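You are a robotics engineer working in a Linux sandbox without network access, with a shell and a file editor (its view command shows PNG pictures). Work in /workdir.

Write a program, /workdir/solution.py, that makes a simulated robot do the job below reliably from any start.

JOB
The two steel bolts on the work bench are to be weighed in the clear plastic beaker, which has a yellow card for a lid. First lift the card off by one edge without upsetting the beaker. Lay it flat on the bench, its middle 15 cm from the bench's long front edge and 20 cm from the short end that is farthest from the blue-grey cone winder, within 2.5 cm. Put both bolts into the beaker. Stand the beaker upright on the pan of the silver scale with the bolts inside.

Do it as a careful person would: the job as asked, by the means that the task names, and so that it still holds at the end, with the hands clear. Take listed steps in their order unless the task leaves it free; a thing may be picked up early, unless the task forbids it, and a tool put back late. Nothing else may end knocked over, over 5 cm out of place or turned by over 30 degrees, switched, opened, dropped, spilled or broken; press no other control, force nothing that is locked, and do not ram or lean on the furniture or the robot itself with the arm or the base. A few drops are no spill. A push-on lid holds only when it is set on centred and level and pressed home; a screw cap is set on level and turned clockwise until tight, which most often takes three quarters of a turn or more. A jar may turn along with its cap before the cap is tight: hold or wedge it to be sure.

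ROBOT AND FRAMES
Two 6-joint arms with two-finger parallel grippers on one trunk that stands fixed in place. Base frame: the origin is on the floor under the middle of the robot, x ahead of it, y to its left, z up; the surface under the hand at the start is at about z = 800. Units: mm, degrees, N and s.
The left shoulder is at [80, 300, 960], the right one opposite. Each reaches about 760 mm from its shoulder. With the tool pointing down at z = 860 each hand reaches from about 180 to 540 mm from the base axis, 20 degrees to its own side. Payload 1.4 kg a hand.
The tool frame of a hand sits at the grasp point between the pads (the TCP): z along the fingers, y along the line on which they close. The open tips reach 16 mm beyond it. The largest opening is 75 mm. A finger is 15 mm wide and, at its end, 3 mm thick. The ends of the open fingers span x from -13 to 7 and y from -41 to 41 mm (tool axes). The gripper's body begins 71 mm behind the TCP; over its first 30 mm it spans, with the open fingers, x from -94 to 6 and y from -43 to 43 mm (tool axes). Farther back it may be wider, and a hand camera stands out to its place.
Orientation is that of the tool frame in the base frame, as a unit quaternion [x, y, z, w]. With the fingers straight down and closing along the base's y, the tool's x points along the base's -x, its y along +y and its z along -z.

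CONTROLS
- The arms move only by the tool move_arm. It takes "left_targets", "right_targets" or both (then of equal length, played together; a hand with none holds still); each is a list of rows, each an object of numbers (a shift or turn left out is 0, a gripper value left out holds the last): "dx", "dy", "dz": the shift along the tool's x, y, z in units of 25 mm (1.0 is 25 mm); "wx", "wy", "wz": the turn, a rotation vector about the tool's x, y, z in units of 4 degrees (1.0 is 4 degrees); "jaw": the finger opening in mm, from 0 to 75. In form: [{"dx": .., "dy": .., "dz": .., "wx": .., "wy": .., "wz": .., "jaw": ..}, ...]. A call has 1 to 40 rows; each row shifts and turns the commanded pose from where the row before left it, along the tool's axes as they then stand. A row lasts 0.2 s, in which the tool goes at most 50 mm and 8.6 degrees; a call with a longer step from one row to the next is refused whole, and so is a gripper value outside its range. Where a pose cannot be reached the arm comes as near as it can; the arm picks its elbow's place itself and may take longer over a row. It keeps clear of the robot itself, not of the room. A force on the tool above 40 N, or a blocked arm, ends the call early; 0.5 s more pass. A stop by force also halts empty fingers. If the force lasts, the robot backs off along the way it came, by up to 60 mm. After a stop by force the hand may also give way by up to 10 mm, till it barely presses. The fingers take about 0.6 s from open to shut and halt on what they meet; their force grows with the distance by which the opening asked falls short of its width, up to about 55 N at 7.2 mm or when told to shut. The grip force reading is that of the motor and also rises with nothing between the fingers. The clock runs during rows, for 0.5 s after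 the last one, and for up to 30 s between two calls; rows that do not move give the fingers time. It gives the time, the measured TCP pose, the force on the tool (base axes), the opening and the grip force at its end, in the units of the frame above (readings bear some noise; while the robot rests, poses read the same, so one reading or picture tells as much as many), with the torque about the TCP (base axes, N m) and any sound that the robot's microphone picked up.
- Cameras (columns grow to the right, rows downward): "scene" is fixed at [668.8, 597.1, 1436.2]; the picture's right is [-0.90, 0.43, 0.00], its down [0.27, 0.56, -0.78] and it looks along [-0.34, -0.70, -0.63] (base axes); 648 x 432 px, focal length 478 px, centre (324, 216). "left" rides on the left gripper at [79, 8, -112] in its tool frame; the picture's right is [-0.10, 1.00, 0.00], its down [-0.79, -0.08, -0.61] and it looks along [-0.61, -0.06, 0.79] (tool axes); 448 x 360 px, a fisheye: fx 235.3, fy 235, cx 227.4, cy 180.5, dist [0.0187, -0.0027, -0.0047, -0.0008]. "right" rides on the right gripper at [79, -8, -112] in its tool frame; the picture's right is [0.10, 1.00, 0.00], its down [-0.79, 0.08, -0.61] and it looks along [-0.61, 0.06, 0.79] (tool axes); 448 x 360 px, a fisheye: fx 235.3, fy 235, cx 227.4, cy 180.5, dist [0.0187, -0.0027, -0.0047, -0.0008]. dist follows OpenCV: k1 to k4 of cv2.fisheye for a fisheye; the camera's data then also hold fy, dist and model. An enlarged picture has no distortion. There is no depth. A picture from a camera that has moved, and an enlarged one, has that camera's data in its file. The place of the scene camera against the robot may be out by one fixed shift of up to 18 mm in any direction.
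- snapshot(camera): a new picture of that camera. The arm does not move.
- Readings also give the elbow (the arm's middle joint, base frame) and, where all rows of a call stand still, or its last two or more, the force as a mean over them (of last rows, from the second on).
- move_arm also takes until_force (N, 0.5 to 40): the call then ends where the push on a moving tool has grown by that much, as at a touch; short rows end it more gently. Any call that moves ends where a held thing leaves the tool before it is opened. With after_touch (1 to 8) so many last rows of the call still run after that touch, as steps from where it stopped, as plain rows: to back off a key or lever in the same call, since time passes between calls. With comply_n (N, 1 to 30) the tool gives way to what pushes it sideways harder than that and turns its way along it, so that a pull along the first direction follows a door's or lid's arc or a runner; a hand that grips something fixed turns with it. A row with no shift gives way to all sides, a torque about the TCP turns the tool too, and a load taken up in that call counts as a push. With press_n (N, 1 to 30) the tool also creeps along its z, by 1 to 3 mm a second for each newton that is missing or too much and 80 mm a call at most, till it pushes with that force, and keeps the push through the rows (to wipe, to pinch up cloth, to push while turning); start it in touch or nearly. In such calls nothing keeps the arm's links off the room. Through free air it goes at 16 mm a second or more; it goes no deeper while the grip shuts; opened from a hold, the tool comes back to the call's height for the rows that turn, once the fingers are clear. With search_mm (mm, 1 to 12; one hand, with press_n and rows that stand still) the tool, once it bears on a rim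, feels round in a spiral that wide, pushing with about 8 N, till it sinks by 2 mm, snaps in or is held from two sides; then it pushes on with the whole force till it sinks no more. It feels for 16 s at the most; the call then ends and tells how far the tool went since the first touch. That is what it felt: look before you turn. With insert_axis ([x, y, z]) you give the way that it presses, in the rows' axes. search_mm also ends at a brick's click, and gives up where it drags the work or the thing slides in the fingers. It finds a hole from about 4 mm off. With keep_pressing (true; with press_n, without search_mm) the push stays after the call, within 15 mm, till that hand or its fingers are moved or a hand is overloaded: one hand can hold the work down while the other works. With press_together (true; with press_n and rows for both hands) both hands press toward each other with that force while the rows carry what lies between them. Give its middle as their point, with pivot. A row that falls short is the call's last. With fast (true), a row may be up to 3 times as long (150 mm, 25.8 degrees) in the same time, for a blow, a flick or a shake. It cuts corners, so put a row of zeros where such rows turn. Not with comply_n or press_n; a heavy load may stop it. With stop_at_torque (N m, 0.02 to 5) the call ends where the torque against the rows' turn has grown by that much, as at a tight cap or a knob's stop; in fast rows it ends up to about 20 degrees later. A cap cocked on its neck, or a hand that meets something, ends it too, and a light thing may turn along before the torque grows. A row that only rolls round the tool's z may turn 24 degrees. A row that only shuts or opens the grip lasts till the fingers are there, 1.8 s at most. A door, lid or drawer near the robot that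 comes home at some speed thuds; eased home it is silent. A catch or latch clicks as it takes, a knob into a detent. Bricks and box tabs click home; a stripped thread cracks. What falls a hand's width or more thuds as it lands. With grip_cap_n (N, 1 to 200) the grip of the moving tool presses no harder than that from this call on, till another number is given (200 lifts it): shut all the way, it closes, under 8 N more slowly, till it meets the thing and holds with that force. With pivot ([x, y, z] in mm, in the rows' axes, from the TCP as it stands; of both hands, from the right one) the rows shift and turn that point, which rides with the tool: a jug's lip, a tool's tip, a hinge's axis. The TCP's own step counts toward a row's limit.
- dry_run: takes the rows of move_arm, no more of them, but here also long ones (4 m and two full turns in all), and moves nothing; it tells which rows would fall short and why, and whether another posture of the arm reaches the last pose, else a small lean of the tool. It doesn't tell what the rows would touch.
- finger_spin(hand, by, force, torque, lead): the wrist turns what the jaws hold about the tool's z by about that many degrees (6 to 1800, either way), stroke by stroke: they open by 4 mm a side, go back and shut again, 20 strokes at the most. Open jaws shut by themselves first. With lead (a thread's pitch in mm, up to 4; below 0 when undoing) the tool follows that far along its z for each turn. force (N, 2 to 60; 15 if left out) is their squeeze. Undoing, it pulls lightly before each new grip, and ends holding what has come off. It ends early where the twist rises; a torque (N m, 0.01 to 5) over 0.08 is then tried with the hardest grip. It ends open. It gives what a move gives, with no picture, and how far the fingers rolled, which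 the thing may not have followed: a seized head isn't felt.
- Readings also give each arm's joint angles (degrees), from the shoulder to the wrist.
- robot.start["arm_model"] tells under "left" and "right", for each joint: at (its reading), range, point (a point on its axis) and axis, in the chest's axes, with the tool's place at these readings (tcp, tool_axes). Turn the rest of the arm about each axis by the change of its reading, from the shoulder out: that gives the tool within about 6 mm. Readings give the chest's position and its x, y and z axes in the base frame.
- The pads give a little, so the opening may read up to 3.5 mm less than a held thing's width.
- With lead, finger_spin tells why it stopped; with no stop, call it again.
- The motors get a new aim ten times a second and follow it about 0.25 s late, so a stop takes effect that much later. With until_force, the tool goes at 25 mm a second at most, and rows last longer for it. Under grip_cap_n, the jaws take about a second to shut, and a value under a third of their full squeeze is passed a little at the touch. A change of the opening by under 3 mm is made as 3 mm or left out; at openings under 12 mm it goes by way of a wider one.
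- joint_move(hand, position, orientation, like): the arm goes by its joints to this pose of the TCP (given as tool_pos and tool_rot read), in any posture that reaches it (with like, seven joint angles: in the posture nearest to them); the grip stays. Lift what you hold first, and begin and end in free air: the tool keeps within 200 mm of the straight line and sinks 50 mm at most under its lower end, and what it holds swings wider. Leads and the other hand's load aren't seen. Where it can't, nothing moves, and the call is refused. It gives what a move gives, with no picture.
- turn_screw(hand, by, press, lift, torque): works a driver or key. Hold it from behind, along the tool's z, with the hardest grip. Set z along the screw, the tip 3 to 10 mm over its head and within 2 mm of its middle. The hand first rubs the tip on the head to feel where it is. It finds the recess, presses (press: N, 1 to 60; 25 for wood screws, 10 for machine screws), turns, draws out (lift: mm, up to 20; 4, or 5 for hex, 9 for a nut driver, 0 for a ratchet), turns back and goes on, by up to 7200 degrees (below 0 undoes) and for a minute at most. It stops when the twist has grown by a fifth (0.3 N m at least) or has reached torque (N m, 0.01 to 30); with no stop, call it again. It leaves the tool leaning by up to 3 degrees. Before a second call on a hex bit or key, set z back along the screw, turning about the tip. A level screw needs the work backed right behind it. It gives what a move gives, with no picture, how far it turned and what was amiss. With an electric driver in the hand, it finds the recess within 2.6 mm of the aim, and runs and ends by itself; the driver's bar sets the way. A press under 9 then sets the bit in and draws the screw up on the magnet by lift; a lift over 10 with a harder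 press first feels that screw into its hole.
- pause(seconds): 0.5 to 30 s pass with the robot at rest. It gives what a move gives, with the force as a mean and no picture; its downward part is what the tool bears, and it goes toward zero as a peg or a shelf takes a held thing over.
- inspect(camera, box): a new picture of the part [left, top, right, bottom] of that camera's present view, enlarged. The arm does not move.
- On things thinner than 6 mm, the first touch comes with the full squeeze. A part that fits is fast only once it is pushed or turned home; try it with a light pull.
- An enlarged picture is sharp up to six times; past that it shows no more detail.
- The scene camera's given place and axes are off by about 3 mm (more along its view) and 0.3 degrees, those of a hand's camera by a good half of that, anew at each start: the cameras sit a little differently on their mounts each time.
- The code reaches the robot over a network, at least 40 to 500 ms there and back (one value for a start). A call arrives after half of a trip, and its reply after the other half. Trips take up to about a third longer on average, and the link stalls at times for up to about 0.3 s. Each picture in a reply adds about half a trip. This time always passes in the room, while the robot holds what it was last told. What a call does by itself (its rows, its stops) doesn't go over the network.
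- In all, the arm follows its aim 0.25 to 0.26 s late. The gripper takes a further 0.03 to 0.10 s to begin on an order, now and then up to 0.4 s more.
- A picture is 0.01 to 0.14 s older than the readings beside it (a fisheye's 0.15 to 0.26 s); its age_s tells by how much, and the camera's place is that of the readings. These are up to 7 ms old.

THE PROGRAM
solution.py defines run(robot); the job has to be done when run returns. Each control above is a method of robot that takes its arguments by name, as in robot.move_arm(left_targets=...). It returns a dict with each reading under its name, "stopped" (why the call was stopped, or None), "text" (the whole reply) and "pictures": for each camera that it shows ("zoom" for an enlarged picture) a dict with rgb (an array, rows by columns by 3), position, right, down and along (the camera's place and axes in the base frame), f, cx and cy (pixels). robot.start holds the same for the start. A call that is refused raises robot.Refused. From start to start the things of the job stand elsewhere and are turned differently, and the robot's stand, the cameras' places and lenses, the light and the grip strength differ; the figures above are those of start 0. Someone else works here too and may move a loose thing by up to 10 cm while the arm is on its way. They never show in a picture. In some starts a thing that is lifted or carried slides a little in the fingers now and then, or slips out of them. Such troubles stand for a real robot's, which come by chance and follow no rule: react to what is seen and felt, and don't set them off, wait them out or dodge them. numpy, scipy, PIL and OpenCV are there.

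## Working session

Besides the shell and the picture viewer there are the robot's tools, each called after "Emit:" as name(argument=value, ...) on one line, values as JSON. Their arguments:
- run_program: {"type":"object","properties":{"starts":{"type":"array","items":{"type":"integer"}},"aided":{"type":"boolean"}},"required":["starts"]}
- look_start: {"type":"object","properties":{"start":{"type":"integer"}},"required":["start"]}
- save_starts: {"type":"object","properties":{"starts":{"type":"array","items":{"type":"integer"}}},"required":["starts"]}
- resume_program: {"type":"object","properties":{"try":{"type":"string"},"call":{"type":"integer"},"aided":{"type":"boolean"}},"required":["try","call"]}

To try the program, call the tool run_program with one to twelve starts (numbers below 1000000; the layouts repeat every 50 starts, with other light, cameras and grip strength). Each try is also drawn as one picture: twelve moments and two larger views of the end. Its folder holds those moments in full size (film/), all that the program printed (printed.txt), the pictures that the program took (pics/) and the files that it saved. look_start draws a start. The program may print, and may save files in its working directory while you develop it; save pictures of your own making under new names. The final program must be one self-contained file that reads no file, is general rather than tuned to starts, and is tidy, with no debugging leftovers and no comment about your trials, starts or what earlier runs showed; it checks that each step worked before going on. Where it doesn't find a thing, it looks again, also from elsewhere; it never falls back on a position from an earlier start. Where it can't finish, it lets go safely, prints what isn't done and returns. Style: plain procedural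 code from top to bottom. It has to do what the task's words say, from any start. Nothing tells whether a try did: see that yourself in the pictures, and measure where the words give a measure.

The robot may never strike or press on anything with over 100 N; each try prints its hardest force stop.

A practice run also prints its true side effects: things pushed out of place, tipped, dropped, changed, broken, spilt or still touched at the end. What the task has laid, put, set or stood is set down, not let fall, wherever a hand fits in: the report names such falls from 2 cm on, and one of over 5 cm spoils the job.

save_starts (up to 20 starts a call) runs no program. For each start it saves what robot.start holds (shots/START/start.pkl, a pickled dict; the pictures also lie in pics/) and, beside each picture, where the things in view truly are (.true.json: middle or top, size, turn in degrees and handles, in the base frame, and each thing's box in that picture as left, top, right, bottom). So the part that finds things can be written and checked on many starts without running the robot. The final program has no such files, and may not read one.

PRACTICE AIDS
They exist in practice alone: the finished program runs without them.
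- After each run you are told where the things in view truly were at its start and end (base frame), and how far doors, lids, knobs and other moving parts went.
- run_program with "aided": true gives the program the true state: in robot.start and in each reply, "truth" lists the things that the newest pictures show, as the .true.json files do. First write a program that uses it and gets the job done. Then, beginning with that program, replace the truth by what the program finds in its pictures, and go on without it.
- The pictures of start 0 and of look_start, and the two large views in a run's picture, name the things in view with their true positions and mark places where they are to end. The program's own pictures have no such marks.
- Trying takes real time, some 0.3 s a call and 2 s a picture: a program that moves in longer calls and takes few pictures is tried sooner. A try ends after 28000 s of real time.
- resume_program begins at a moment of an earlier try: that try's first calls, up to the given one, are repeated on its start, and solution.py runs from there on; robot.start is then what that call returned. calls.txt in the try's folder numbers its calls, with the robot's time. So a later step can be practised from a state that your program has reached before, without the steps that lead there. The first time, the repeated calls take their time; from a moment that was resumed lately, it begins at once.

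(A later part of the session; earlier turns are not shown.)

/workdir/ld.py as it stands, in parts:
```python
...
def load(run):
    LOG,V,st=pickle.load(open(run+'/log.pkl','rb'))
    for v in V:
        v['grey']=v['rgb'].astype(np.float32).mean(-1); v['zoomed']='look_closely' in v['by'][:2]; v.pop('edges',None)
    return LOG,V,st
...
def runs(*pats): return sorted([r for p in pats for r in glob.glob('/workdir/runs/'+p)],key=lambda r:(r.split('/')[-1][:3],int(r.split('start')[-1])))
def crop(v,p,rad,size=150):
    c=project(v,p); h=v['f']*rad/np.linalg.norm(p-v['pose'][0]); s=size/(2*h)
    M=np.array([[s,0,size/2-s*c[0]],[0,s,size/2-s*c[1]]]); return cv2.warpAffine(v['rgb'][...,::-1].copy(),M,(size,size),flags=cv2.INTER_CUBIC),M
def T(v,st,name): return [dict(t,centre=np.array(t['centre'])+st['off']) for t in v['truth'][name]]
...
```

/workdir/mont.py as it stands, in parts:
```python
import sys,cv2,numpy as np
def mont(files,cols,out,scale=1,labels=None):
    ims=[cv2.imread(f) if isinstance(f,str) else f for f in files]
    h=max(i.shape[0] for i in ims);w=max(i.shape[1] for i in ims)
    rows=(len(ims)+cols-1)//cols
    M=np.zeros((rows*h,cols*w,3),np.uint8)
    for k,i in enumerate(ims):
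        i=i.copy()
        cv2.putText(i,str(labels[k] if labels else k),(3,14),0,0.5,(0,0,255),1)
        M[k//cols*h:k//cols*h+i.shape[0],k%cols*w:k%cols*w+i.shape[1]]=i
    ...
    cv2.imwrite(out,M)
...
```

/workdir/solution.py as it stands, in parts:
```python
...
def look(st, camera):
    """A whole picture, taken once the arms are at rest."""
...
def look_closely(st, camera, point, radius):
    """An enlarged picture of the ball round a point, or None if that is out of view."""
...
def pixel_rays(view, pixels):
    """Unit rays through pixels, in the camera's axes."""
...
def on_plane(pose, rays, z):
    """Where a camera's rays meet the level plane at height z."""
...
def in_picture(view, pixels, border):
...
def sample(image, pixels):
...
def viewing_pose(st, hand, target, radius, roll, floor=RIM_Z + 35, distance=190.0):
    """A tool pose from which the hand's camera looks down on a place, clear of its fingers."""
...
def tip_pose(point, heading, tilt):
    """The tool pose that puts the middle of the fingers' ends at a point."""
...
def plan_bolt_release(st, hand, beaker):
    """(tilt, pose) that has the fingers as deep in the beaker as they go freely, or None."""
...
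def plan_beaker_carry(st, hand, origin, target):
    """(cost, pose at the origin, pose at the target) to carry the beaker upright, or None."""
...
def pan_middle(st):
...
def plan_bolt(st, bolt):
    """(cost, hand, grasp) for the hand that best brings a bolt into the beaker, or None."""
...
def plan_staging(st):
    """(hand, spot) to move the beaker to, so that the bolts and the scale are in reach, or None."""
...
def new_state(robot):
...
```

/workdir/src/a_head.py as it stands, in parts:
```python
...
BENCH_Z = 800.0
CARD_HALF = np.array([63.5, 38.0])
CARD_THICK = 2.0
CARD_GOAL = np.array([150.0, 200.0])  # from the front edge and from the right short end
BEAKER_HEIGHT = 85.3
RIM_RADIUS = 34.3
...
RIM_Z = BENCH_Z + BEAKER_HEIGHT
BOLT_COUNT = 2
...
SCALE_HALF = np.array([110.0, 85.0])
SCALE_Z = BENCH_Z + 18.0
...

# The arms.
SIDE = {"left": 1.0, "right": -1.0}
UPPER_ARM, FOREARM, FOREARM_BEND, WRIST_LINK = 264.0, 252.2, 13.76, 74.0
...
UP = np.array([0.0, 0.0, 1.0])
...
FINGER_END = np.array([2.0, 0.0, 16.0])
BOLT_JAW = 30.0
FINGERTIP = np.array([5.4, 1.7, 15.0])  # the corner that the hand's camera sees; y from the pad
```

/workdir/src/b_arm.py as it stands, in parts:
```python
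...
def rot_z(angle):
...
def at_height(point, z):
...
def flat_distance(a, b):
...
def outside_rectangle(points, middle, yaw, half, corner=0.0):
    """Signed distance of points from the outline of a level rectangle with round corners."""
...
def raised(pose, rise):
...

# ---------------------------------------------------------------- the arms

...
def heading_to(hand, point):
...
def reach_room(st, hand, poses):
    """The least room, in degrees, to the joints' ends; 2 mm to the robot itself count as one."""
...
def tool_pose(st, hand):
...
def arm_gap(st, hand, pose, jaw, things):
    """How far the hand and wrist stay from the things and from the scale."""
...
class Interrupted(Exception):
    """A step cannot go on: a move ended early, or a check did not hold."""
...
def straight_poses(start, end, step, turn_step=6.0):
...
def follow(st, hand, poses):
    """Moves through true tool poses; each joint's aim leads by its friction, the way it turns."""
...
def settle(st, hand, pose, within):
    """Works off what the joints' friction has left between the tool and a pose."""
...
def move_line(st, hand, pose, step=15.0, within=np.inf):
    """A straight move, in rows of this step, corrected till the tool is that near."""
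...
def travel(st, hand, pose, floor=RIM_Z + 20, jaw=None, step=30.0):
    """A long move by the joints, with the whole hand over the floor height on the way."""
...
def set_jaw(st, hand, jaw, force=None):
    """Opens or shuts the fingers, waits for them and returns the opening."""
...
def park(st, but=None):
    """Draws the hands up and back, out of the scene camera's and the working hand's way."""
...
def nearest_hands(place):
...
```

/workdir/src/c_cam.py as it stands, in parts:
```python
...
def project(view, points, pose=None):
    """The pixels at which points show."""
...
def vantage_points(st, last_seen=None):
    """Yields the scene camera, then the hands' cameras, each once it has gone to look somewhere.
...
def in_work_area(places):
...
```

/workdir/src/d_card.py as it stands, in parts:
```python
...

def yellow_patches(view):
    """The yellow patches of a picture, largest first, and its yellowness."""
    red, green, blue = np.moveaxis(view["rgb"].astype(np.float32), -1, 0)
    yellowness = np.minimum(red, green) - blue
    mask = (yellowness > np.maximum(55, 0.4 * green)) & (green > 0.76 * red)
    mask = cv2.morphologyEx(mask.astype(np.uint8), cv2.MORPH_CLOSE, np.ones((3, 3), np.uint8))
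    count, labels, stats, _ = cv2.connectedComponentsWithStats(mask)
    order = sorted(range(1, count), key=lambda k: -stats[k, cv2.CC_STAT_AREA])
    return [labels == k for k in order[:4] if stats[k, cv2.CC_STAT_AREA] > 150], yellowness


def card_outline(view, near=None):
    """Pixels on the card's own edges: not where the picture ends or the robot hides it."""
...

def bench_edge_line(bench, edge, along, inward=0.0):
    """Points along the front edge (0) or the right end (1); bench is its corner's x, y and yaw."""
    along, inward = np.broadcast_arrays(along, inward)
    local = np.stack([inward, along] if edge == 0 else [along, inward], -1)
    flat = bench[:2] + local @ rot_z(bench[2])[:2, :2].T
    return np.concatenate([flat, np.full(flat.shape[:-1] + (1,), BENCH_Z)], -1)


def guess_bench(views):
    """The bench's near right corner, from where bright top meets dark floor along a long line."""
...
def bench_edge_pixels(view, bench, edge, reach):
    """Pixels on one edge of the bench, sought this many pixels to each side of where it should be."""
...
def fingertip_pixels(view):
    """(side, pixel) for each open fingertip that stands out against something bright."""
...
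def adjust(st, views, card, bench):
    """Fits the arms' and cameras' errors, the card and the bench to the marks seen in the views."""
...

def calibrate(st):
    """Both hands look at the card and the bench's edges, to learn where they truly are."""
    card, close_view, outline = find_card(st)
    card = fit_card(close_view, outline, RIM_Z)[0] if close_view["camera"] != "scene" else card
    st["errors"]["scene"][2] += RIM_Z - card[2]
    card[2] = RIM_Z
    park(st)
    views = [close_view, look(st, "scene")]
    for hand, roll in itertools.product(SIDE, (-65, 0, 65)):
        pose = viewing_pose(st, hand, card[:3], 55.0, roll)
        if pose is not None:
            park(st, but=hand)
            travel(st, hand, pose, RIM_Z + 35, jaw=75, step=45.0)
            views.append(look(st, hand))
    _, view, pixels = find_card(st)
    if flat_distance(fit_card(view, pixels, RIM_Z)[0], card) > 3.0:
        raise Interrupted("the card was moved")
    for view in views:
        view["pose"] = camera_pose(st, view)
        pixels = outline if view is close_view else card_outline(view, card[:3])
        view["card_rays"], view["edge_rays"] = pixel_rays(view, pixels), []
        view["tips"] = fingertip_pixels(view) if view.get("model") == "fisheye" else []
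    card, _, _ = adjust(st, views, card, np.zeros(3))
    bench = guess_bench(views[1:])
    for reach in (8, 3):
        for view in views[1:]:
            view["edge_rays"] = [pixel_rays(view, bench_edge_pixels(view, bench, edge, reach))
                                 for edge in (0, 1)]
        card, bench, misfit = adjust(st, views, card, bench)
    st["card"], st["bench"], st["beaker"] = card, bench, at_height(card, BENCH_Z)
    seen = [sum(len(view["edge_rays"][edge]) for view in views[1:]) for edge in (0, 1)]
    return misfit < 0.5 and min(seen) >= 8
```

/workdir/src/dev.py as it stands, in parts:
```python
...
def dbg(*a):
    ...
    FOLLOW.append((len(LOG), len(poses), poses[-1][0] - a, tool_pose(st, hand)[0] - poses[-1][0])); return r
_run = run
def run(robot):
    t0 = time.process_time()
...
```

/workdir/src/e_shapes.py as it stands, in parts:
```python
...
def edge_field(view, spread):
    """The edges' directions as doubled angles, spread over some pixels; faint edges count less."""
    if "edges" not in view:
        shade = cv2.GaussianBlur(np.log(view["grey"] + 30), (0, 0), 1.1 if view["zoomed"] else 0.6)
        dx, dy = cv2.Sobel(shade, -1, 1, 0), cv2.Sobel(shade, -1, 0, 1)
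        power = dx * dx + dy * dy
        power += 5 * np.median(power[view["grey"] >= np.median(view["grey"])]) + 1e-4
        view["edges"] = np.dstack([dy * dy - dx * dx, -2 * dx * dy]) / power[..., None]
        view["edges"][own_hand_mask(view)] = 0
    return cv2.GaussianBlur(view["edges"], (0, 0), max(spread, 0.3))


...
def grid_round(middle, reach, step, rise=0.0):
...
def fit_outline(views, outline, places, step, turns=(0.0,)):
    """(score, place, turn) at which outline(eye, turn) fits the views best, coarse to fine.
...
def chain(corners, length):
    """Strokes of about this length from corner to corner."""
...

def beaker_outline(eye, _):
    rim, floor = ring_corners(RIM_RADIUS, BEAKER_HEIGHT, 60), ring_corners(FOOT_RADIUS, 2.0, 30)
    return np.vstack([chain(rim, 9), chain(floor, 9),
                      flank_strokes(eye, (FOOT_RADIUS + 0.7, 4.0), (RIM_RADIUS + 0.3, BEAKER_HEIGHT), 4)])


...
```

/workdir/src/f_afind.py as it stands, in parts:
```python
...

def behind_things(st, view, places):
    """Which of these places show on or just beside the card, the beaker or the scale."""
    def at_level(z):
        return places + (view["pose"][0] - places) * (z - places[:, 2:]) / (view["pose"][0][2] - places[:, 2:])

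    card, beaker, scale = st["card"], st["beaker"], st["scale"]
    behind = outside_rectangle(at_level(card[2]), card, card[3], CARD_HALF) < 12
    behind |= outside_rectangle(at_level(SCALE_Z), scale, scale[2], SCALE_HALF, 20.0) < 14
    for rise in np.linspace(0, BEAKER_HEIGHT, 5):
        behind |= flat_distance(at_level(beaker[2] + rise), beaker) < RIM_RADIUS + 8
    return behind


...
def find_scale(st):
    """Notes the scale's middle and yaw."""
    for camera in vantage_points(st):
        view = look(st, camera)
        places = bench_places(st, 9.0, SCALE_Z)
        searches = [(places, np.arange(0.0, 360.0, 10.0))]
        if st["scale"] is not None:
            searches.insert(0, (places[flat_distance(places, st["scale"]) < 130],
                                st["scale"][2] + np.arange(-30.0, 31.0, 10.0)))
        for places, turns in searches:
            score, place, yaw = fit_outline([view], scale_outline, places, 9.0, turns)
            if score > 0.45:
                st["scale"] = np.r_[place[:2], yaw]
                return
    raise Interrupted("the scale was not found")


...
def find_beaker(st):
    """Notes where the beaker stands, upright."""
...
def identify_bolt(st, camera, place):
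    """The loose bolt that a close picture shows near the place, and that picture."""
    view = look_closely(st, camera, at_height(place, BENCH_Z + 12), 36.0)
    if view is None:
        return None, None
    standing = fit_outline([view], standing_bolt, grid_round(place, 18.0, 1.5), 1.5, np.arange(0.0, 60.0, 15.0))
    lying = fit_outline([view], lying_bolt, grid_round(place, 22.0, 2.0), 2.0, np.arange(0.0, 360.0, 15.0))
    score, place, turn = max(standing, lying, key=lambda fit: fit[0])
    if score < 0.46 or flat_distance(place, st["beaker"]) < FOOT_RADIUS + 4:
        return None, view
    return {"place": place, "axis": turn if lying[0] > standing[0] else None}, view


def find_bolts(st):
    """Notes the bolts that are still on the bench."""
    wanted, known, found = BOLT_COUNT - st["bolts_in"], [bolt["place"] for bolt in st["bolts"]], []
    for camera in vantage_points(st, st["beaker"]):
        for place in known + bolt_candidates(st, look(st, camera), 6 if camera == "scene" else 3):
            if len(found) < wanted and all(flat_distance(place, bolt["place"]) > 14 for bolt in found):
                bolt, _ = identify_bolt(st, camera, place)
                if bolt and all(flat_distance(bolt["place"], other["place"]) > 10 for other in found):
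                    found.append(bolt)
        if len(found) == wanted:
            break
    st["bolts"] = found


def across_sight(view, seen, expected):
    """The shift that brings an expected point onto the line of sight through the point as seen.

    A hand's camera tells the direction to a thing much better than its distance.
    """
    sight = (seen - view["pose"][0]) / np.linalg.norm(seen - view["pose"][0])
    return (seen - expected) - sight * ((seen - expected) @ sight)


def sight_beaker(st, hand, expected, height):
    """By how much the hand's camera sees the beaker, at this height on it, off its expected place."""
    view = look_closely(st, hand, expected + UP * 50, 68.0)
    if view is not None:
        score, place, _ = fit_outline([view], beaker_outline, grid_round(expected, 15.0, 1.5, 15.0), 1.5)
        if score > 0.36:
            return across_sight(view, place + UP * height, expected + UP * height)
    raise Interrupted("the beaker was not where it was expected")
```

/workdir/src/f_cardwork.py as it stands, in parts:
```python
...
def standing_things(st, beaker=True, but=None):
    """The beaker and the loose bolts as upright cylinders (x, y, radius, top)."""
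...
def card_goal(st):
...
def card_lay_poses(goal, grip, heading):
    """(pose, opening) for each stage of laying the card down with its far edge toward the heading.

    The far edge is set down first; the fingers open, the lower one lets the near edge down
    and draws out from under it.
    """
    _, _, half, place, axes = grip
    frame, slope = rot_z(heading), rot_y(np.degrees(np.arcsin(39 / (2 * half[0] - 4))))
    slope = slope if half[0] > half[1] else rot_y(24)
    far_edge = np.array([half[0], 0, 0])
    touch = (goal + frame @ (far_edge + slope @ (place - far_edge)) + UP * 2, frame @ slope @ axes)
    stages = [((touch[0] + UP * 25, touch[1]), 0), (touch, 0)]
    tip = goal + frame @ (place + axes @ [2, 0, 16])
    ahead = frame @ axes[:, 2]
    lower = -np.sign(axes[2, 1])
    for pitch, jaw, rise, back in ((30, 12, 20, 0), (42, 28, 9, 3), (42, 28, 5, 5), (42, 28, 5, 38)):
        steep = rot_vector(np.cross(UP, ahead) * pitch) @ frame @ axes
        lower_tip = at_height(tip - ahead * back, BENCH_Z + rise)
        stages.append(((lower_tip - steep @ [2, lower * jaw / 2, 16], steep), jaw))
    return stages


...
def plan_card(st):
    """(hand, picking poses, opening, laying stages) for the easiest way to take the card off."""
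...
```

```bash
cd /workdir; cat > i1.py <<'E'
from ld import *
ims=[]
for run in runs('009_*','010_start1','012_start[348]'):
    LOG,V,st=load(run)
    def nin(v):
        b=v['truth']['measuring beaker'][0]['centre']; return sum(flat_distance(t['centre'],b)<30 and t['centre'][2]<860 for t in v['truth']['steel bolt'])
    for n in (0,1,2):
        Z=[v for v in V if v['camera']=='scene' and v['zoomed'] and nin(v)==n and v['truth']['batch record card'][0]['centre'][2]<810 and flat_distance(project(v,T(v,st,'measuring beaker')[0]['centre']),np.array(v['grey'].shape[::-1])/2)<40]
        v=Z[0]; ims.append(crop(v,T(v,st,'measuring beaker')[0]['centre'],60,170)[0])
    for n in (1,2):
        H=[k for k,v in enumerate(V) if v['camera']!='scene' and nin(v)==n and v['jaw']>12 and v['jaw']<16]
        v=V[H[-1]]; ims.append(crop(v,T(v,st,'measuring beaker')[0]['centre']-UP*20,55,170)[0])
mont(ims,5,'v/a.png')
E
python3 i1.py
```

```text
(no output)
```

View /workdir/v/a.png

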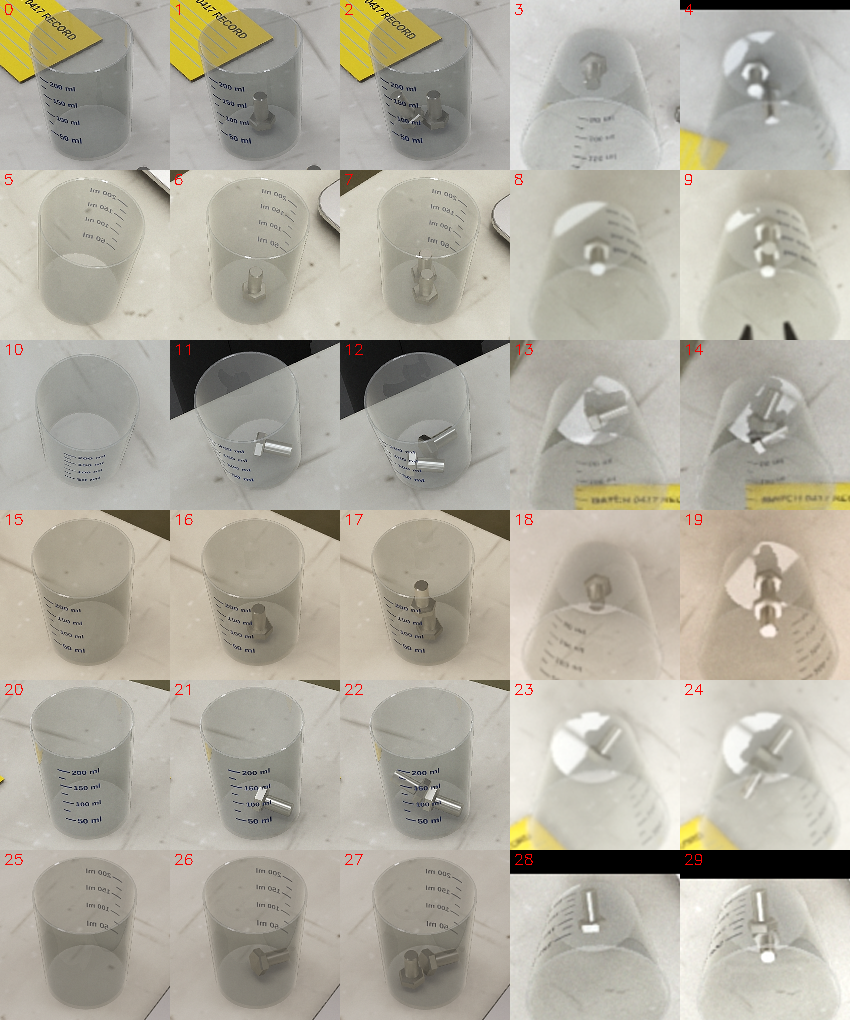

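```bash
cd /workdir; cp -r src src_bak1; python3 - <<'E'
import re
p='src/d_card.py'; s=open(p).read()
a=s.index('def yellow_patches'); b=s.index('def bench_edge_line')
new='''def yellowness(view):
    red, green, blue = np.moveaxis(view["rgb"].astype(np.float32), -1, 0)
    return np.minimum(red, green) - blue


def yellow_patches(view):
    """The yellow patches of a picture, largest first."""
    red, green, _ = np.moveaxis(view["rgb"].astype(np.float32), -1, 0)
    mask = (yellowness(view) > np.maximum(55, 0.4 * green)) & (green > 0.76 * red)
    mask = cv2.morphologyEx(mask.astype(np.uint8), cv2.MORPH_CLOSE, np.ones((3, 3), np.uint8))
    count, labels, stats, _ = cv2.connectedComponentsWithStats(mask)
    order = sorted(range(1, count), key=lambda k: -stats[k, cv2.CC_STAT_AREA])
    return [labels == k for k in order[:4] if stats[k, cv2.CC_STAT_AREA] > 150]


def search_card(view, middles, reach):
    """(score, card) for the level card (x, y, z of its foot, yaw) near one of these middles."""
    yellow = dict(view, grey=230 - np.clip(yellowness(view), 0, 200), edges=None)
    score, place, yaw = max((fit_outline([yellow], card_outline, grid_round(middle, reach, 4.0), 4.0,
                                         np.arange(0.0, 180.0, 6.0)) for middle in middles),
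                            key=lambda fit: fit[0])
    return score, np.r_[place, yaw]


def find_card(st):
    """Notes where the card lies, on the beaker, the bench or the scale; returns a close picture."""
    for camera in vantage_points(st, st["card"]):
        whole = look(st, camera)
        for patch in yellow_patches(whole):
            ray = pixel_rays(whole, np.argwhere(patch).mean(0)[::-1])
            middles = [on_plane(whole["pose"], ray, z) for z in (RIM_Z, BENCH_Z, SCALE_Z)]
            middles = middles[:1] if st["bench"] is None else middles[:2 + over_scale(st, middles[2])]
            view = look_closely(st, camera, middles[0], 100.0) if in_work_area(middles[0]) else None
            score, card = search_card(view, middles, 45.0) if view else (0.0, None)
            if score > 0.55:
                st["card"] = card
                return view
    raise Interrupted("the card was not found")


def card_edge_pixels(view, card):
    """Pixels on the card's own edges: not where the picture ends or the robot hides it."""
    patches = [patch for patch in yellow_patches(view) if flat_distance(card, on_plane(
        view["pose"], pixel_rays(view, np.argwhere(patch)[::7, ::-1]), card[2])).min() < 110]
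    if not patches:
        return np.zeros((0, 2))
    patch, yellow = ndimage.binary_fill_holes(patches[0]), yellowness(view)
    ring = ndimage.binary_dilation(patch, iterations=6) & ~ndimage.binary_dilation(patch, iterations=4)
    full, empty = np.median(yellow[patch]), np.median(yellow[ring])
    image = np.where(ndimage.binary_erosion(patch, iterations=2), full, yellow)
    image = (image * ndimage.binary_dilation(patch, iterations=3)).astype(np.float32)
    fine = cv2.resize(image, None, fx=4, fy=4, interpolation=cv2.INTER_LINEAR) > (full + empty) / 2
    contour = max(cv2.findContours(fine.astype(np.uint8), cv2.RETR_EXTERNAL,
                                   cv2.CHAIN_APPROX_NONE)[0], key=len)[:, 0]
    pixels = (contour[::len(contour) // 160 + 1] + 0.5) / 4 - 0.5
    darkest = cv2.erode(view["rgb"].max(-1), np.ones((9, 9), np.uint8))
    return pixels[in_picture(view, pixels, 4) & (sample(darkest, pixels) > 75)]


def card_misfit(pose, rays, card):
    """How far, in mm, rays pass outside the outline of the card."""
    return np.minimum(*(outside_rectangle(on_plane(pose, rays, card[2] + rise), card, card[3], CARD_HALF)
                        for rise in (0.0, CARD_THICK)))


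'''
s=s[:a]+new+s[b:]
a=s.index('def calibrate')
s=s[:a]+'''def calibrate(st):
    """Both hands look at the card and the bench's edges, to learn where they truly are."""
    views, card = [find_card(st)], st["card"]
    park(st)
    views.append(look(st, "scene"))
    for hand, roll in itertools.product(SIDE, (-65, 0, 65)):
        pose = viewing_pose(st, hand, card[:3], 55.0, roll)
        if pose is not None:
            park(st, but=hand)
            travel(st, hand, pose, RIM_Z + 35, jaw=75, step=45.0)
            views.append(look(st, hand))
    find_card(st)
    if flat_distance(st["card"], card) > 3.0:
        raise Interrupted("the card was moved")
    for view in views:
        view["card_rays"], view["edge_rays"] = pixel_rays(view, card_edge_pixels(view, card)), []
        view["tips"] = fingertip_pixels(view) if view.get("model") == "fisheye" else []
    card, _, _ = adjust(st, views, card, np.zeros(3))
    bench = guess_bench(views[1:])
    for reach in (8, 3):
        for view in views[1:]:
            view["edge_rays"] = [pixel_rays(view, bench_edge_pixels(view, bench, edge, reach))
                                 for edge in (0, 1)]
        card, bench, misfit = adjust(st, views, card, bench)
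    seen = [sum(len(view["edge_rays"][edge]) for view in views[1:]) for edge in (0, 1)]
    if misfit > 0.5 or min(seen) < 8:
        raise Interrupted("the pictures of the card and the bench's edges do not agree")
    st["card"], st["bench"], st["beaker"] = at_height(card, RIM_Z), bench, at_height(card, BENCH_Z)
    st["card"] = np.r_[st["card"], card[3]]
'''
open(p,'w').write(s)

p='src/e_shapes.py'; s=open(p).read()
s=s.replace('if "edges" not in view:','if view.get("edges") is None:')
s=s.replace('def beaker_outline','''def card_outline(_, turn):
    corners = np.array([[1, 1], [-1, 1], [-1, -1], [1, -1], [1, 1]]) * CARD_HALF
    return chain(np.c_[corners, np.full(5, CARD_THICK / 2)], 6) @ rot_z(turn).T


def beaker_outline''')
open(p,'w').write(s)

p='src/f_afind.py'; s=open(p).read()
s=s.replace('def behind_things','''def over_scale(st, place):
    return st["scale"] is not None and outside_rectangle(place, st["scale"], st["scale"][2], SCALE_HALF) < 0


def behind_things''')
a=s.index('def across_sight')
s=s[:a]+'''def across_sight(view, seen, expected):
    """The level shift that brings an expected point toward the line of sight to the point as seen.

    A hand's camera tells the direction to a thing much better than its distance.
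    """
    sight = (seen - view["pose"][0]) / np.linalg.norm(seen - view["pose"][0])
    return at_height((seen - expected) - sight * ((seen - expected) @ sight), 0.0)


def sight_beaker(st, hand):
    """By how much the hand's camera sees the beaker's top off its noted place, or None."""
    top = UP * (BEAKER_HEIGHT - 10)
    view = look_closely(st, hand, st["beaker"] + UP * 50, 68.0)
    if view is None:
        return None
    score, place, _ = fit_outline([view], beaker_outline, grid_round(st["beaker"], 15.0, 1.5, 15.0), 1.5)
    dbg('sight beaker', score, place - st["beaker"], across_sight(view, place + top, st["beaker"] + top))
    return across_sight(view, place + top, st["beaker"] + top) if score > 0.36 else None


def card_in_place(st, hand):
    """Whether the scene camera, or else the hand's, sees the card at its noted place."""
    for camera, tolerance in (("scene", 4.0), (hand, 9.0)):
        view = look_closely(st, camera, st["card"][:3], 85.0)
        score, card = search_card(view, [st["card"][:3]], 16.0) if view else (0.0, None)
        dbg('card in place', camera, score, card - st["card"] if view else None)
        if score > 0.6:
            return flat_distance(card, st["card"]) < tolerance and abs((card[3] - st["card"][3] + 90) % 180 - 90) < 6
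    return False
'''
open(p,'w').write(s)

p='src/f_cardwork.py'; s=open(p).read()
s=s.replace('''    _, _, half, place, axes = grip
    frame, slope''','''    _, _, half, place, axes = grip
    goal = goal - CARD_CREEP * rot_z(heading)[:, 0]
    frame, slope''')
s+='''

def plan_card_slide(st):
    """(hand, poses on the card) to slide it along the bench to its place, or None."""
    card, goal, things = st["card"], card_goal(st), standing_things(st)
    routes = []
    for via in grid_round(at_height((card[:3] + goal) / 2, BENCH_Z), 150.0, 30.0):
        route = np.vstack([np.linspace(card[:3], via, 7), np.linspace(via, goal, 7)[1:]])
        spare = min(outside_rectangle(route[1:], np.array(thing), card[3], CARD_HALF).min() - thing[2]
                    for thing in things)
        if (rot_z(-st["bench"][2])[:2, :2] @ (via[:2] - st["bench"][:2])).min() > 40:
            routes.append((flat_distance(card, via) + flat_distance(via, goal) + 12 * max(0, 10 - spare), route))
    for _, route in sorted(routes, key=lambda option: option[0])[:6]:
        for hand, tilt, swing in itertools.product(nearest_hands(goal), (10, 25, 40, 52), (0, -35, 35, -70, 70)):
            heading = heading_to(hand, route[6]) + swing
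            poses = [tip_pose(point + UP * CARD_THICK, heading, tilt) for point in route]
            if (reach_room(st, hand, poses[::3] + [raised(poses[0], 90)]) > 3
                    and min(arm_gap(st, hand, pose, SLIDE_JAW, things) for pose in poses) > 4):
                return hand, poses
    return None
'''
open(p,'w').write(s)

p='src/a_head.py'; s=open(p).read()
s=s.replace('BEAKER_HEIGHT = 85.3','CARD_CREEP = 8.0  # by which the card slides on as it is let down\nBEAKER_HEIGHT = 85.3')
s=s.replace('BOLT_JAW = 30.0','BOLT_JAW, SLIDE_JAW, FULL_JAW = 30.0, 35.0, 75.0')
open(p,'w').write(s)

p='src/b_arm.py'; s=open(p).read()
s=s.replace('''# ---------------------------------------------------------------- the arms''','''def shifted(pose, shift):
    return pose[0] + shift, pose[1]


def backed(pose, distance):
    """The pose drawn back from where the fingers point, rising a little on the way."""
    ahead = at_height(pose[1][:, 2], 0.0) / np.linalg.norm(pose[1][:2, 2])
    return shifted(pose, distance * (UP / 4 - ahead))


# ---------------------------------------------------------------- the arms''')
open(p,'w').write(s)
E
cat > src/z_job.py <<'E'


# ---------------------------------------------------------------- the actions

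def go_through(st, hand, stages, step=8.0):
    """For each (pose, opening) in turn: sets the fingers, then moves straight to the pose."""
    for pose, jaw in stages:
        if jaw != st["jaw"][hand]:
            set_jaw(st, hand, jaw)
        move_line(st, hand, pose, step, 2.0)


def check_hold(st, hand, thing, way_out):
    """Breaks off, by this way out, unless the shut fingers stand as wide as the thing is."""
    least, most = HELD_WIDTH[thing]
    dbg('hold', thing, st["reply"][hand + "_width"])
    if not least < st["reply"][hand + "_width"] < most:
        st["way_out"] = hand, way_out
        raise Interrupted("the %s is not in the fingers" % thing)


def carry_card(st, hand, picking, jaw, laying):
    """Pinches the card by an edge, lifts it off the beaker and lays it down."""
    before, on, lifted = picking
    back_out = [(before, jaw), (raised(before, 70), jaw)]
    park(st, but=hand)
    travel(st, hand, raised(before, 70), RIM_Z + 15, jaw)
    if not card_in_place(st, hand):
        raise Interrupted("the card is no longer where it was")
    st["way_out"], st["card_touched"] = (hand, back_out), True
    move_line(st, hand, before, within=2.0)
    move_line(st, hand, on, 8.0, 1.5)
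    set_jaw(st, hand, 0, 20)
    check_hold(st, hand, "card", back_out)
    move_line(st, hand, lifted, 6.0)
    check_hold(st, hand, "card", [(backed(lifted, 45), jaw)])
    st["way_out"] = hand, [(raised(lifted, 45), 0), (on, 0)] + back_out
    move_line(st, hand, raised(lifted, 45), 12.0)
    check_hold(st, hand, "card", [])
    travel(st, hand, raised(laying[0][0], 80))
    check_hold(st, hand, "card", [])
    st["way_out"] = hand, laying[-1:]
    move_line(st, hand, laying[0][0], within=2.0)
    check_hold(st, hand, "card", [])
    go_through(st, hand, laying[1:])
    st["way_out"] = None


def slide_card(st, hand, poses):
    """Sets both fingertips on the card where it lies, and slides it along the bench."""
    park(st, but=hand)
    travel(st, hand, raised(poses[0], 90), jaw=SLIDE_JAW)
    if not card_in_place(st, hand):
        raise Interrupted("the card is no longer where it was")
    move_line(st, hand, raised(poses[0], 8), within=2.0)
    move_line(st, hand, raised(poses[0], -6), 3.0)
    dbg('press', st["reply"][hand + "_ft_force"], tool_pose(st, hand)[0] - poses[0][0])
    follow(st, hand, [raised(pose, -6) for a, b in zip(poses, poses[1:]) for pose in straight_poses(a, b, 6.0)])
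    dbg('slid', st["reply"][hand + "_ft_force"], tool_pose(st, hand)[0] - poses[-1][0])
    move_line(st, hand, raised(tool_pose(st, hand), 30), 6.0)


def pick_bolt(st, hand, bolt, grasp):
    """Takes a bolt by its shank and lifts it higher than the beaker."""
    park(st, but=hand)
    travel(st, hand, raised(grasp, 85), RIM_Z + 15, BOLT_JAW)
    move_line(st, hand, raised(grasp, 35), within=2.0)
    seen, view = identify_bolt(st, hand, bolt["place"])
    if seen is None or flat_distance(seen["place"], bolt["place"]) > 10:
        raise Interrupted("the bolt is no longer where it was")
    shift = across_sight(view, seen["place"] + UP * 12, bolt["place"] + UP * 12)
    dbg('bolt shift', seen["place"] - bolt["place"], shift, seen["axis"])
    grasp = shifted(grasp, shift)
    back_out = [(raised(grasp, 85), BOLT_JAW)]
    st["way_out"] = hand, back_out
    move_line(st, hand, grasp, 8.0, 1.2)
    set_jaw(st, hand, 0, 20)
    check_hold(st, hand, "bolt", back_out)
    move_line(st, hand, raised(grasp, 105))
    check_hold(st, hand, "bolt", [])
    st["way_out"] = hand, [(raised(grasp, 105), 0), (grasp, 0)] + back_out


def aim_into_beaker(st, hand):
    """Brings the held bolt over the beaker's mouth; returns the pose to let it go in."""
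    for _ in range(3):
        release = plan_bolt_release(st, hand, st["beaker"])
        if release is None:
            break
        over = raised(release[1], 82)
        park(st, but=hand)
        travel(st, hand, over, RIM_Z + 30)
        settle(st, hand, over, 1.5)
        check_hold(st, hand, "bolt", [])
        shift = sight_beaker(st, hand)
        if shift is not None:
            return shifted(release[1], shift)
        find_beaker(st)
    raise Interrupted("this hand cannot bring the bolt over the beaker")


def put_bolt_in(st, hand):
    """Lowers the held bolt into the beaker and lets it go."""
    inside = aim_into_beaker(st, hand)
    over, way_back = raised(inside, 82), st["way_out"][1]
    st["way_out"] = hand, [(over, 0)] + way_back
    go_through(st, hand, [(raised(inside, 65), 0), (raised(inside, 15), 0)])
    move_line(st, hand, raised(inside, 8 * st["bolts_in"]), 5.0, 1.2)
    check_hold(st, hand, "bolt", [(over, 0)])
    jaw = round(st["reply"][hand + "_width"] + 7)
    st["way_out"] = hand, [(over, jaw)]
    set_jaw(st, hand, jaw)
    st["bolts_in"] += 1
    move_line(st, hand, over, 10.0)
    st["way_out"] = None


def carry_beaker(st, hand, target):
    """Takes the beaker from the side and stands it at the target."""
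    _, grip, landing = plan_beaker_carry(st, hand, st["beaker"], target)
    rise = BENCH_Z + CARRY_HEIGHT - st["beaker"][2]
    park(st, but=hand)
    travel(st, hand, raised(backed(grip, 45), 35), RIM_Z + 12, FULL_JAW)
    move_line(st, hand, backed(grip, 45), within=1.5)
    shift = sight_beaker(st, hand)
    if shift is None or np.linalg.norm(shift) > 10:
        raise Interrupted("the beaker is no longer where it was")
    grip = shifted(grip, shift)
    back_out = [(backed(grip, 45), FULL_JAW)]
    st["way_out"] = hand, back_out
    move_line(st, hand, backed(grip, 22), 8.0, 1.0)
    move_line(st, hand, grip, 6.0, 1.5)
    set_jaw(st, hand, 0, 10)
    check_hold(st, hand, "beaker", back_out)
    st["way_out"] = hand, [(raised(grip, rise), 0), (grip, 0)] + back_out
    over = raised(landing, BENCH_Z + CARRY_HEIGHT - target[2])
    for pose, step in ((raised(grip, rise), 8.0), (over, 15.0), (raised(landing, 8), 8.0)):
        move_line(st, hand, pose, step, 4.0)
        check_hold(st, hand, "beaker", [(raised(tool_pose(st, hand), 50), st["jaw"][hand])])
    st["way_out"], st["beaker"] = (hand, [(backed(landing, 45), FULL_JAW)]), target
    move_line(st, hand, raised(landing, -1), 3.0, 2.0)
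    go_through(st, hand, st["way_out"][1], 6.0)
    st["way_out"] = None


def withdraw(st):
    """After an action broke off: puts back what the hand still holds, and backs out."""
    hand, stages = st["way_out"] or (None, [])
    st["way_out"] = None
    for stage in stages:
        try:
            go_through(st, hand, [stage])
        except (Interrupted, st["robot"].Refused) as trouble:
            print("While backing out:", trouble)


# ---------------------------------------------------------------- the steps of the job
# Each looks, and returns True if its part of the job holds; else it takes one action toward it.

def survey_step(st):
    if st["bench"] is None:
        calibrate(st)
    find_scale(st)
    return True


def card_step(st):
    find_card(st)
    on_beaker = st["card"][2] == RIM_Z
    dbg('card off goal', st["card"][:3] - card_goal(st))
    if not on_beaker and flat_distance(st["card"], card_goal(st)) < CARD_TOLERANCE:
        return True
    if not on_beaker:
        find_beaker(st)
    elif not st["card_touched"]:
        st["beaker"] = at_height(st["card"], BENCH_Z)
    find_bolts(st)
    plan = plan_card(st) if on_beaker else plan_card_slide(st)
    if plan is None:
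        raise Interrupted("no hand can bring the card to its place")
    (carry_card if on_beaker else slide_card)(st, *plan)
    return False


def bolts_step(st):
    find_beaker(st)
    find_bolts(st)
    if not st["bolts"]:
        return True
    plans = [(plan_bolt(st, bolt), bolt) for bolt in st["bolts"]]
    staging = None if all(plan for plan, _ in plans) else plan_staging(st)
    if staging:
        carry_beaker(st, *staging)
        return False
    if not any(plan for plan, _ in plans):
        plans = [(plan_bolt(dict(st, bolts=[bolt]), bolt), bolt) for bolt in st["bolts"]]
    plans = [(plan, bolt) for plan, bolt in plans if plan]
    if not plans:
        raise Interrupted("no hand can bring a bolt to the beaker")
    (_, hand, grasp), bolt = min(plans, key=lambda option: option[0][0])
    dbg('bolt plan', hand, bolt)
    pick_bolt(st, hand, bolt, grasp)
    put_bolt_in(st, hand)
    st["bolts"] = [other for other in st["bolts"] if other is not bolt]
    return False


def beaker_step(st):
    find_scale(st)
    find_beaker(st)
    pan = pan_middle(st)
    dbg('beaker off pan', st["beaker"] - pan)
    if st["beaker"][2] == SCALE_Z and flat_distance(st["beaker"], pan) < PAN_TOLERANCE:
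        return True
    plans = [(plan[0], hand) for hand in SIDE for plan in [plan_beaker_carry(st, hand, st["beaker"], pan)] if plan]
    move = (min(plans)[1], pan) if plans else plan_staging(st)
    if move is None:
        raise Interrupted("no hand can bring the beaker to the scale")
    carry_beaker(st, *move)
    return False


def work_at(st, step, rounds):
    """Repeats a step till it holds, backing out and looking anew after any trouble."""
    for _ in range(rounds):
        try:
            if step(st):
                return True
        except (Interrupted, st["robot"].Refused) as trouble:
            print("Looking again:", trouble)
            withdraw(st)
    return False


def run(robot):
    st = new_state(robot)
    done = {"card laid at its place": False, "both bolts in the beaker": False, "beaker on the scale": False}
    if work_at(st, survey_step, 4):
        done["card laid at its place"] = work_at(st, card_step, 7)
        if st["card"][2] != RIM_Z:
            work_at(st, bolts_step, 12)
            done["both bolts in the beaker"] = st["bolts_in"] == BOLT_COUNT
            done["beaker on the scale"] = work_at(st, beaker_step, 7)
            done["card laid at its place"] = work_at(st, card_step, 4)
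    work_at(st, lambda state: park(state) is None, 2)
    for part, holds in done.items():
        if not holds:
            print("Not done:", part)
E
python3 - <<'E'
p='/workdir/src/a_head.py'; s=open(p).read()
s=s.replace('''
# The arms.''','''HELD_WIDTH = {"card": (0.8, 4.0), "bolt": (4.5, 21.0), "beaker": (58.0, 73.0)}
CARD_TOLERANCE, PAN_TOLERANCE = 15.0, 25.0
CARRY_HEIGHT = 34.0  # of the beaker's foot over the bench

# The arms.''')
open(p,'w').write(s)
p='/workdir/src/f_afind.py'; s=open(p).read()
s=s.replace('''    for camera in vantage_points(st, st["beaker"]):
        for place in known''','''    for camera in vantage_points(st, st["beaker"]) if wanted else []:
        for place in known''')
s=s.replace('''    if score < 0.46 or''','''    dbg('identify', camera, place, standing[0], lying[0])
    if score < 0.46 or''')
s=s.replace('''        if score > 0.45:
            st["beaker"] = place''','''        dbg('find beaker', camera, score, place)
        if score > 0.45:
            st["beaker"] = place''')
s=s.replace('''            if score > 0.45:
                st["scale"]''','''            dbg('find scale', camera, score, place, yaw)
            if score > 0.45:
                st["scale"]''')
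open(p,'w').write(s)
p='/workdir/src/d_card.py'; s=open(p).read()
s=s.replace('''            if score > 0.55:''','''            dbg('find card', camera, score, card)
            if score > 0.55:''')
s=s.replace('''    if misfit > 0.5 or''','''    dbg('calib', misfit, seen, card, bench, *st["errors"].values())
    if misfit > 0.5 or''')
s=s.replace('''    st["card"], st["bench"], st["beaker"] = at_height(card, RIM_Z), bench, at_height(card, BENCH_Z)
    st["card"] = np.r_[st["card"], card[3]]
''','''    st["card"], st["bench"], st["beaker"] = card, bench, at_height(card, BENCH_Z)
''')
open(p,'w').write(s)
p='/workdir/src/dev.py'; s=open(p).read()
s=s.replace("_run = run\n","_print = print\ndef print(*a): _print(*a); dbg('PRINT', *a)\n_run = run\n")
open(p,'w').write(s)
E
sh mk.sh z_job.py; python3 -c "import solution"; grep -n '"FULL\|, 75' solution.py | head
```

```text
54:BOLT_JAW, SLIDE_JAW, FULL_JAW = 30.0, 35.0, 75.0
190:        points = hand_cloud(*pose, 75)
194:        room = min(room, (q - JOINT_LOW).min(), (JOINT_HIGH - q).min(), 75 + SIDE[hand] * q[0],
494:        if (cost < best[0] and hand_cloud(place, axes, 75)[:, 2].min() > floor
1180:            costs = [max(0, 15 - room) + k if room > 3 and arm_gap(st, hand, pose, 75, things) > 5 else np.inf
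```

Emit:
run_program(starts=[0,12])

```text
start 0: the program ran to its end; ended at 252 s after 188 calls; force stops 0; side effects: none; picture: runs/013_start0/film.png
truly, at the start (base frame, mm): batch record card middle [489.0, -50.0, 886.0], turned 129.0 degrees; work bench top top [570.0, 350.0, 800.0], turned -90.0 degrees; steel bolt middle [479.0, 27.0, 813.0], turned -116.0 degrees; measuring beaker middle [489.0, -50.0, 843.0], turned 129.0 degrees; steel bolt middle [391.0, -37.0, 813.0], turned 98.0 degrees; bench scale pan top [558.0, 200.0, 818.0], turned -90.0 degrees; bench scale tare button middle [454.0, 145.0, 819.0], slid to -0.0 (shut 0.0, open 2.0); bench scale middle [540.0, 200.0, 809.0], turned -90.0 degrees; quilt swatch middle [710.0, 210.0, 808.0]; thickness gauge needle middle [726.0, 397.0, 935.0], turned to 298.8 degrees (shut -5.0, open 305.0); gauge plunger middle [760.0, 400.0, 983.0], slid to 49.8 (shut 0.0, open 50.0); nearly empty cone middle [710.0, 590.0, 884.0], turned 50.0 degrees
truly, at the end (base frame, mm): batch record card middle [492.0, -203.0, 801.0], turned 151.0 degrees; work bench top top [570.0, 350.0, 800.0], turned -90.0 degrees; steel bolt middle [556.0, 189.0, 829.0], turned 100.0 degrees; measuring beaker middle [557.0, 203.0, 861.0], turned 154.0 degrees; steel bolt middle [547.0, 202.0, 829.0], turned 152.0 degrees; bench scale pan top [558.0, 200.0, 818.0], turned -90.0 degrees; bench scale tare button middle [454.0, 145.0, 819.0], slid to -0.0 (shut 0.0, open 2.0); bench scale middle [540.0, 200.0, 809.0], turned -90.0 degrees
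truly, parts that move: bench scale tare button slides from 0 (shut) to 2 (open) mm: -0 at the start, -0 to -0 on the way, -0 at the end; thickness gauge needle turns from -5 (shut) to 305 (open) degrees: 298.8 at the start, 298.8 to 298.8 on the way, 298.8 at the end; gauge plunger slides from 0 (shut) to 50 (open) mm: 49.8 at the start, 49.8 to 49.8 on the way, 49.8 at the end; printer lid turns from 0 (shut) to 105 (open) degrees: -0 at the start, -0 to -0 on the way, -0 at the end

start 12: the program ran to its end; ended at 257 s after 195 calls; force stops 0; side effects: none; picture: runs/013_start12/film.png
truly, at the start (base frame, mm): batch record card middle [486.0, -45.0, 886.0], turned 62.0 degrees; work bench top top [570.0, 300.0, 800.0], turned -90.0 degrees; steel bolt middle [370.0, -6.0, 813.0], turned -28.0 degrees; measuring beaker middle [486.0, -45.0, 843.0], turned 62.0 degrees; steel bolt middle [392.0, -82.0, 813.0], turned 68.0 degrees; bench scale pan top [558.0, 150.0, 818.0], turned -90.0 degrees; bench scale middle [540.0, 150.0, 809.0], turned -90.0 degrees; bench scale tare button middle [454.0, 95.0, 819.0], slid to -0.0 (shut 0.0, open 2.0); thickness gauge needle middle [726.0, 347.0, 935.0], turned to 298.8 degrees (shut -5.0, open 305.0); quilt swatch middle [710.0, 160.0, 808.0]; gauge plunger middle [760.0, 350.0, 983.0], slid to 49.8 (shut 0.0, open 50.0); nearly empty cone middle [710.0, 540.0, 884.0], turned 50.0 degrees; quilt swatch middle [470.0, 700.0, 811.0]
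truly, at the end (base frame, mm): batch record card middle [492.0, -254.0, 801.0], turned 37.0 degrees; work bench top top [570.0, 300.0, 800.0], turned -90.0 degrees; steel bolt middle [547.0, 139.0, 835.0], turned -17.0 degrees; measuring beaker middle [558.0, 146.0, 861.0], turned 84.0 degrees; steel bolt middle [570.0, 147.0, 829.0], turned 113.0 degrees; bench scale pan top [558.0, 150.0, 818.0], turned -90.0 degrees; bench scale tare button middle [454.0, 95.0, 819.0], slid to -0.0 (shut 0.0, open 2.0); bench scale middle [540.0, 150.0, 809.0], turned -90.0 degrees; quilt swatch middle [470.0, 700.0, 811.0]
truly, parts that move: bench scale tare button slides from 0 (shut) to 2 (open) mm: -0 at the start, -0 to -0 on the way, -0 at the end; thickness gauge needle turns from -5 (shut) to 305 (open) degrees: 298.8 at the start, 298.8 to 298.8 on the way, 298.8 at the end; gauge plunger slides from 0 (shut) to 50 (open) mm: 49.8 at the start, 49.8 to 49.8 on the way, 49.8 at the end; print button slides from 0 (shut) to 5 (open) mm: -0 at the start, -0 to -0 on the way, -0 at the end; printer lid turns from 0 (shut) to 105 (open) degrees: -0 at the start, -0 to -0 on the way, -0 at the end
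```

```bash
cd /workdir; cat runs/013_start0/notes.txt; cat runs/013_start0/printed.txt; ls runs/013_start0
```

```text
[6] find card scene 1.0 [479.9 -57.  885.3 128.6]
[32] find card scene 1.0 [479.9 -56.7 885.3 128.6]
[32] calib 0.12 [175, 134] [491.6 -49.9 885.4 128.6] [ 341.9 -400.1   -0.1] [ 0.4 -0.2  0.1  0.8 -0.2  0.7 -0.2  1.5 -0.1  3.3  1.  -4.4  0.1 -0.1  0.1] [-0.4 -0.   0.3  1.4 -0.8 -3.3  0.1 -2.  -1.3  2.5  0.9  0.7 -0.3 -0.1 -0.1] [17.1 12.3  3.3 -0.1  0.2 -0.2]
[34] find scale scene 0.79 [542.7 204.9 818. ] -0.31
[38] find card scene 1.0 [491.4 -50.2 885.3 129. ]
[38] card off goal [ -0.8 150.1  85.3]
[42] identify scene [482.  31. 800.] 0.55 0.28
[44] identify scene [392.3 -36.  800. ] 0.72 0.34
[47] card in place scene 1.0 [0.2 0.2 0.  0. ]
[54] hold card 1.6
[55] hold card 1.6
[56] hold card 1.6
[57] hold card 1.6
[61] hold card 1.6
[76] find card scene 0.99 [ 494.3 -203.7  800.   150.8]
[76] card off goal [ 2.2 -3.4  0. ]
[78] find beaker scene 0.72 [492.7 -47.9 800. ]
[82] identify scene [482.  31. 800.] 0.68 0.37
[84] identify scene [393.  -34.1 800. ] 0.75 0.29
[84] bolt plan right {'place': array([393. , -34.1, 800. ]), 'axis': None}
[88] identify right [392.7 -36.2 800. ] 0.64 0.31
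[88] bolt shift [-0.4 -2.1  0. ] [ 0.4 -1.4  0. ] None
[94] hold bolt 7.3
[95] hold bolt 7.3
[98] hold bolt 7.3
[100] sight beaker 0.66 [-4.3 -4.1  3.4] [-0.9 -1.9  0. ]
[108] hold bolt 7.3
[113] find beaker scene 0.7 [491.9 -47.2 800. ]
[117] identify scene [482.  31. 800.] 0.68 0.31
[117] bolt plan left {'place': array([482.,  31., 800.]), 'axis': None}
[121] identify left [480.5  28.3 800. ] 0.71 0.38
[121] bolt shift [-1.5 -2.6  0. ] [-2.1 -1.9  0. ] None
[125] hold bolt 7.6
[126] hold bolt 7.6
[134] hold bolt 7.6
[136] sight beaker 0.72 [-2.8 -0.2  3.2] [-1.  -1.9  0. ]
[153] hold bolt 7.6
[158] find beaker scene 0.66 [490.8 -46.8 800. ]
[160] find scale scene 0.79 [542.7 204.9 818. ] -0.31
[162] find beaker scene 0.67 [490.8 -46.6 800. ]
[162] beaker off pan [ -69.9 -251.4  -18. ]
[167] sight beaker 0.67 [ 1.9 -4.7 -0.8] [-1.4 -1.7  0. ]
[171] hold beaker 68.3
[173] hold beaker 68.3
[175] hold beaker 68.3
[176] hold beaker 68.3
[182] find scale scene 0.8 [543.  204.6 818. ] 0.0
[184] find beaker scene 0.76 [561.5 209.1 818. ]
[184] beaker off pan [0.5 4.5 0. ]
[188] find card scene 1.0 [ 494.2 -204.5  800.   151.1]
[188] card off goal [ 2.  -4.2 -0. ]
[188] cpu 17.32
calls.txt
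film
film.png
log.pkl
notes.txt
pics
printed.txt
solution.py
```

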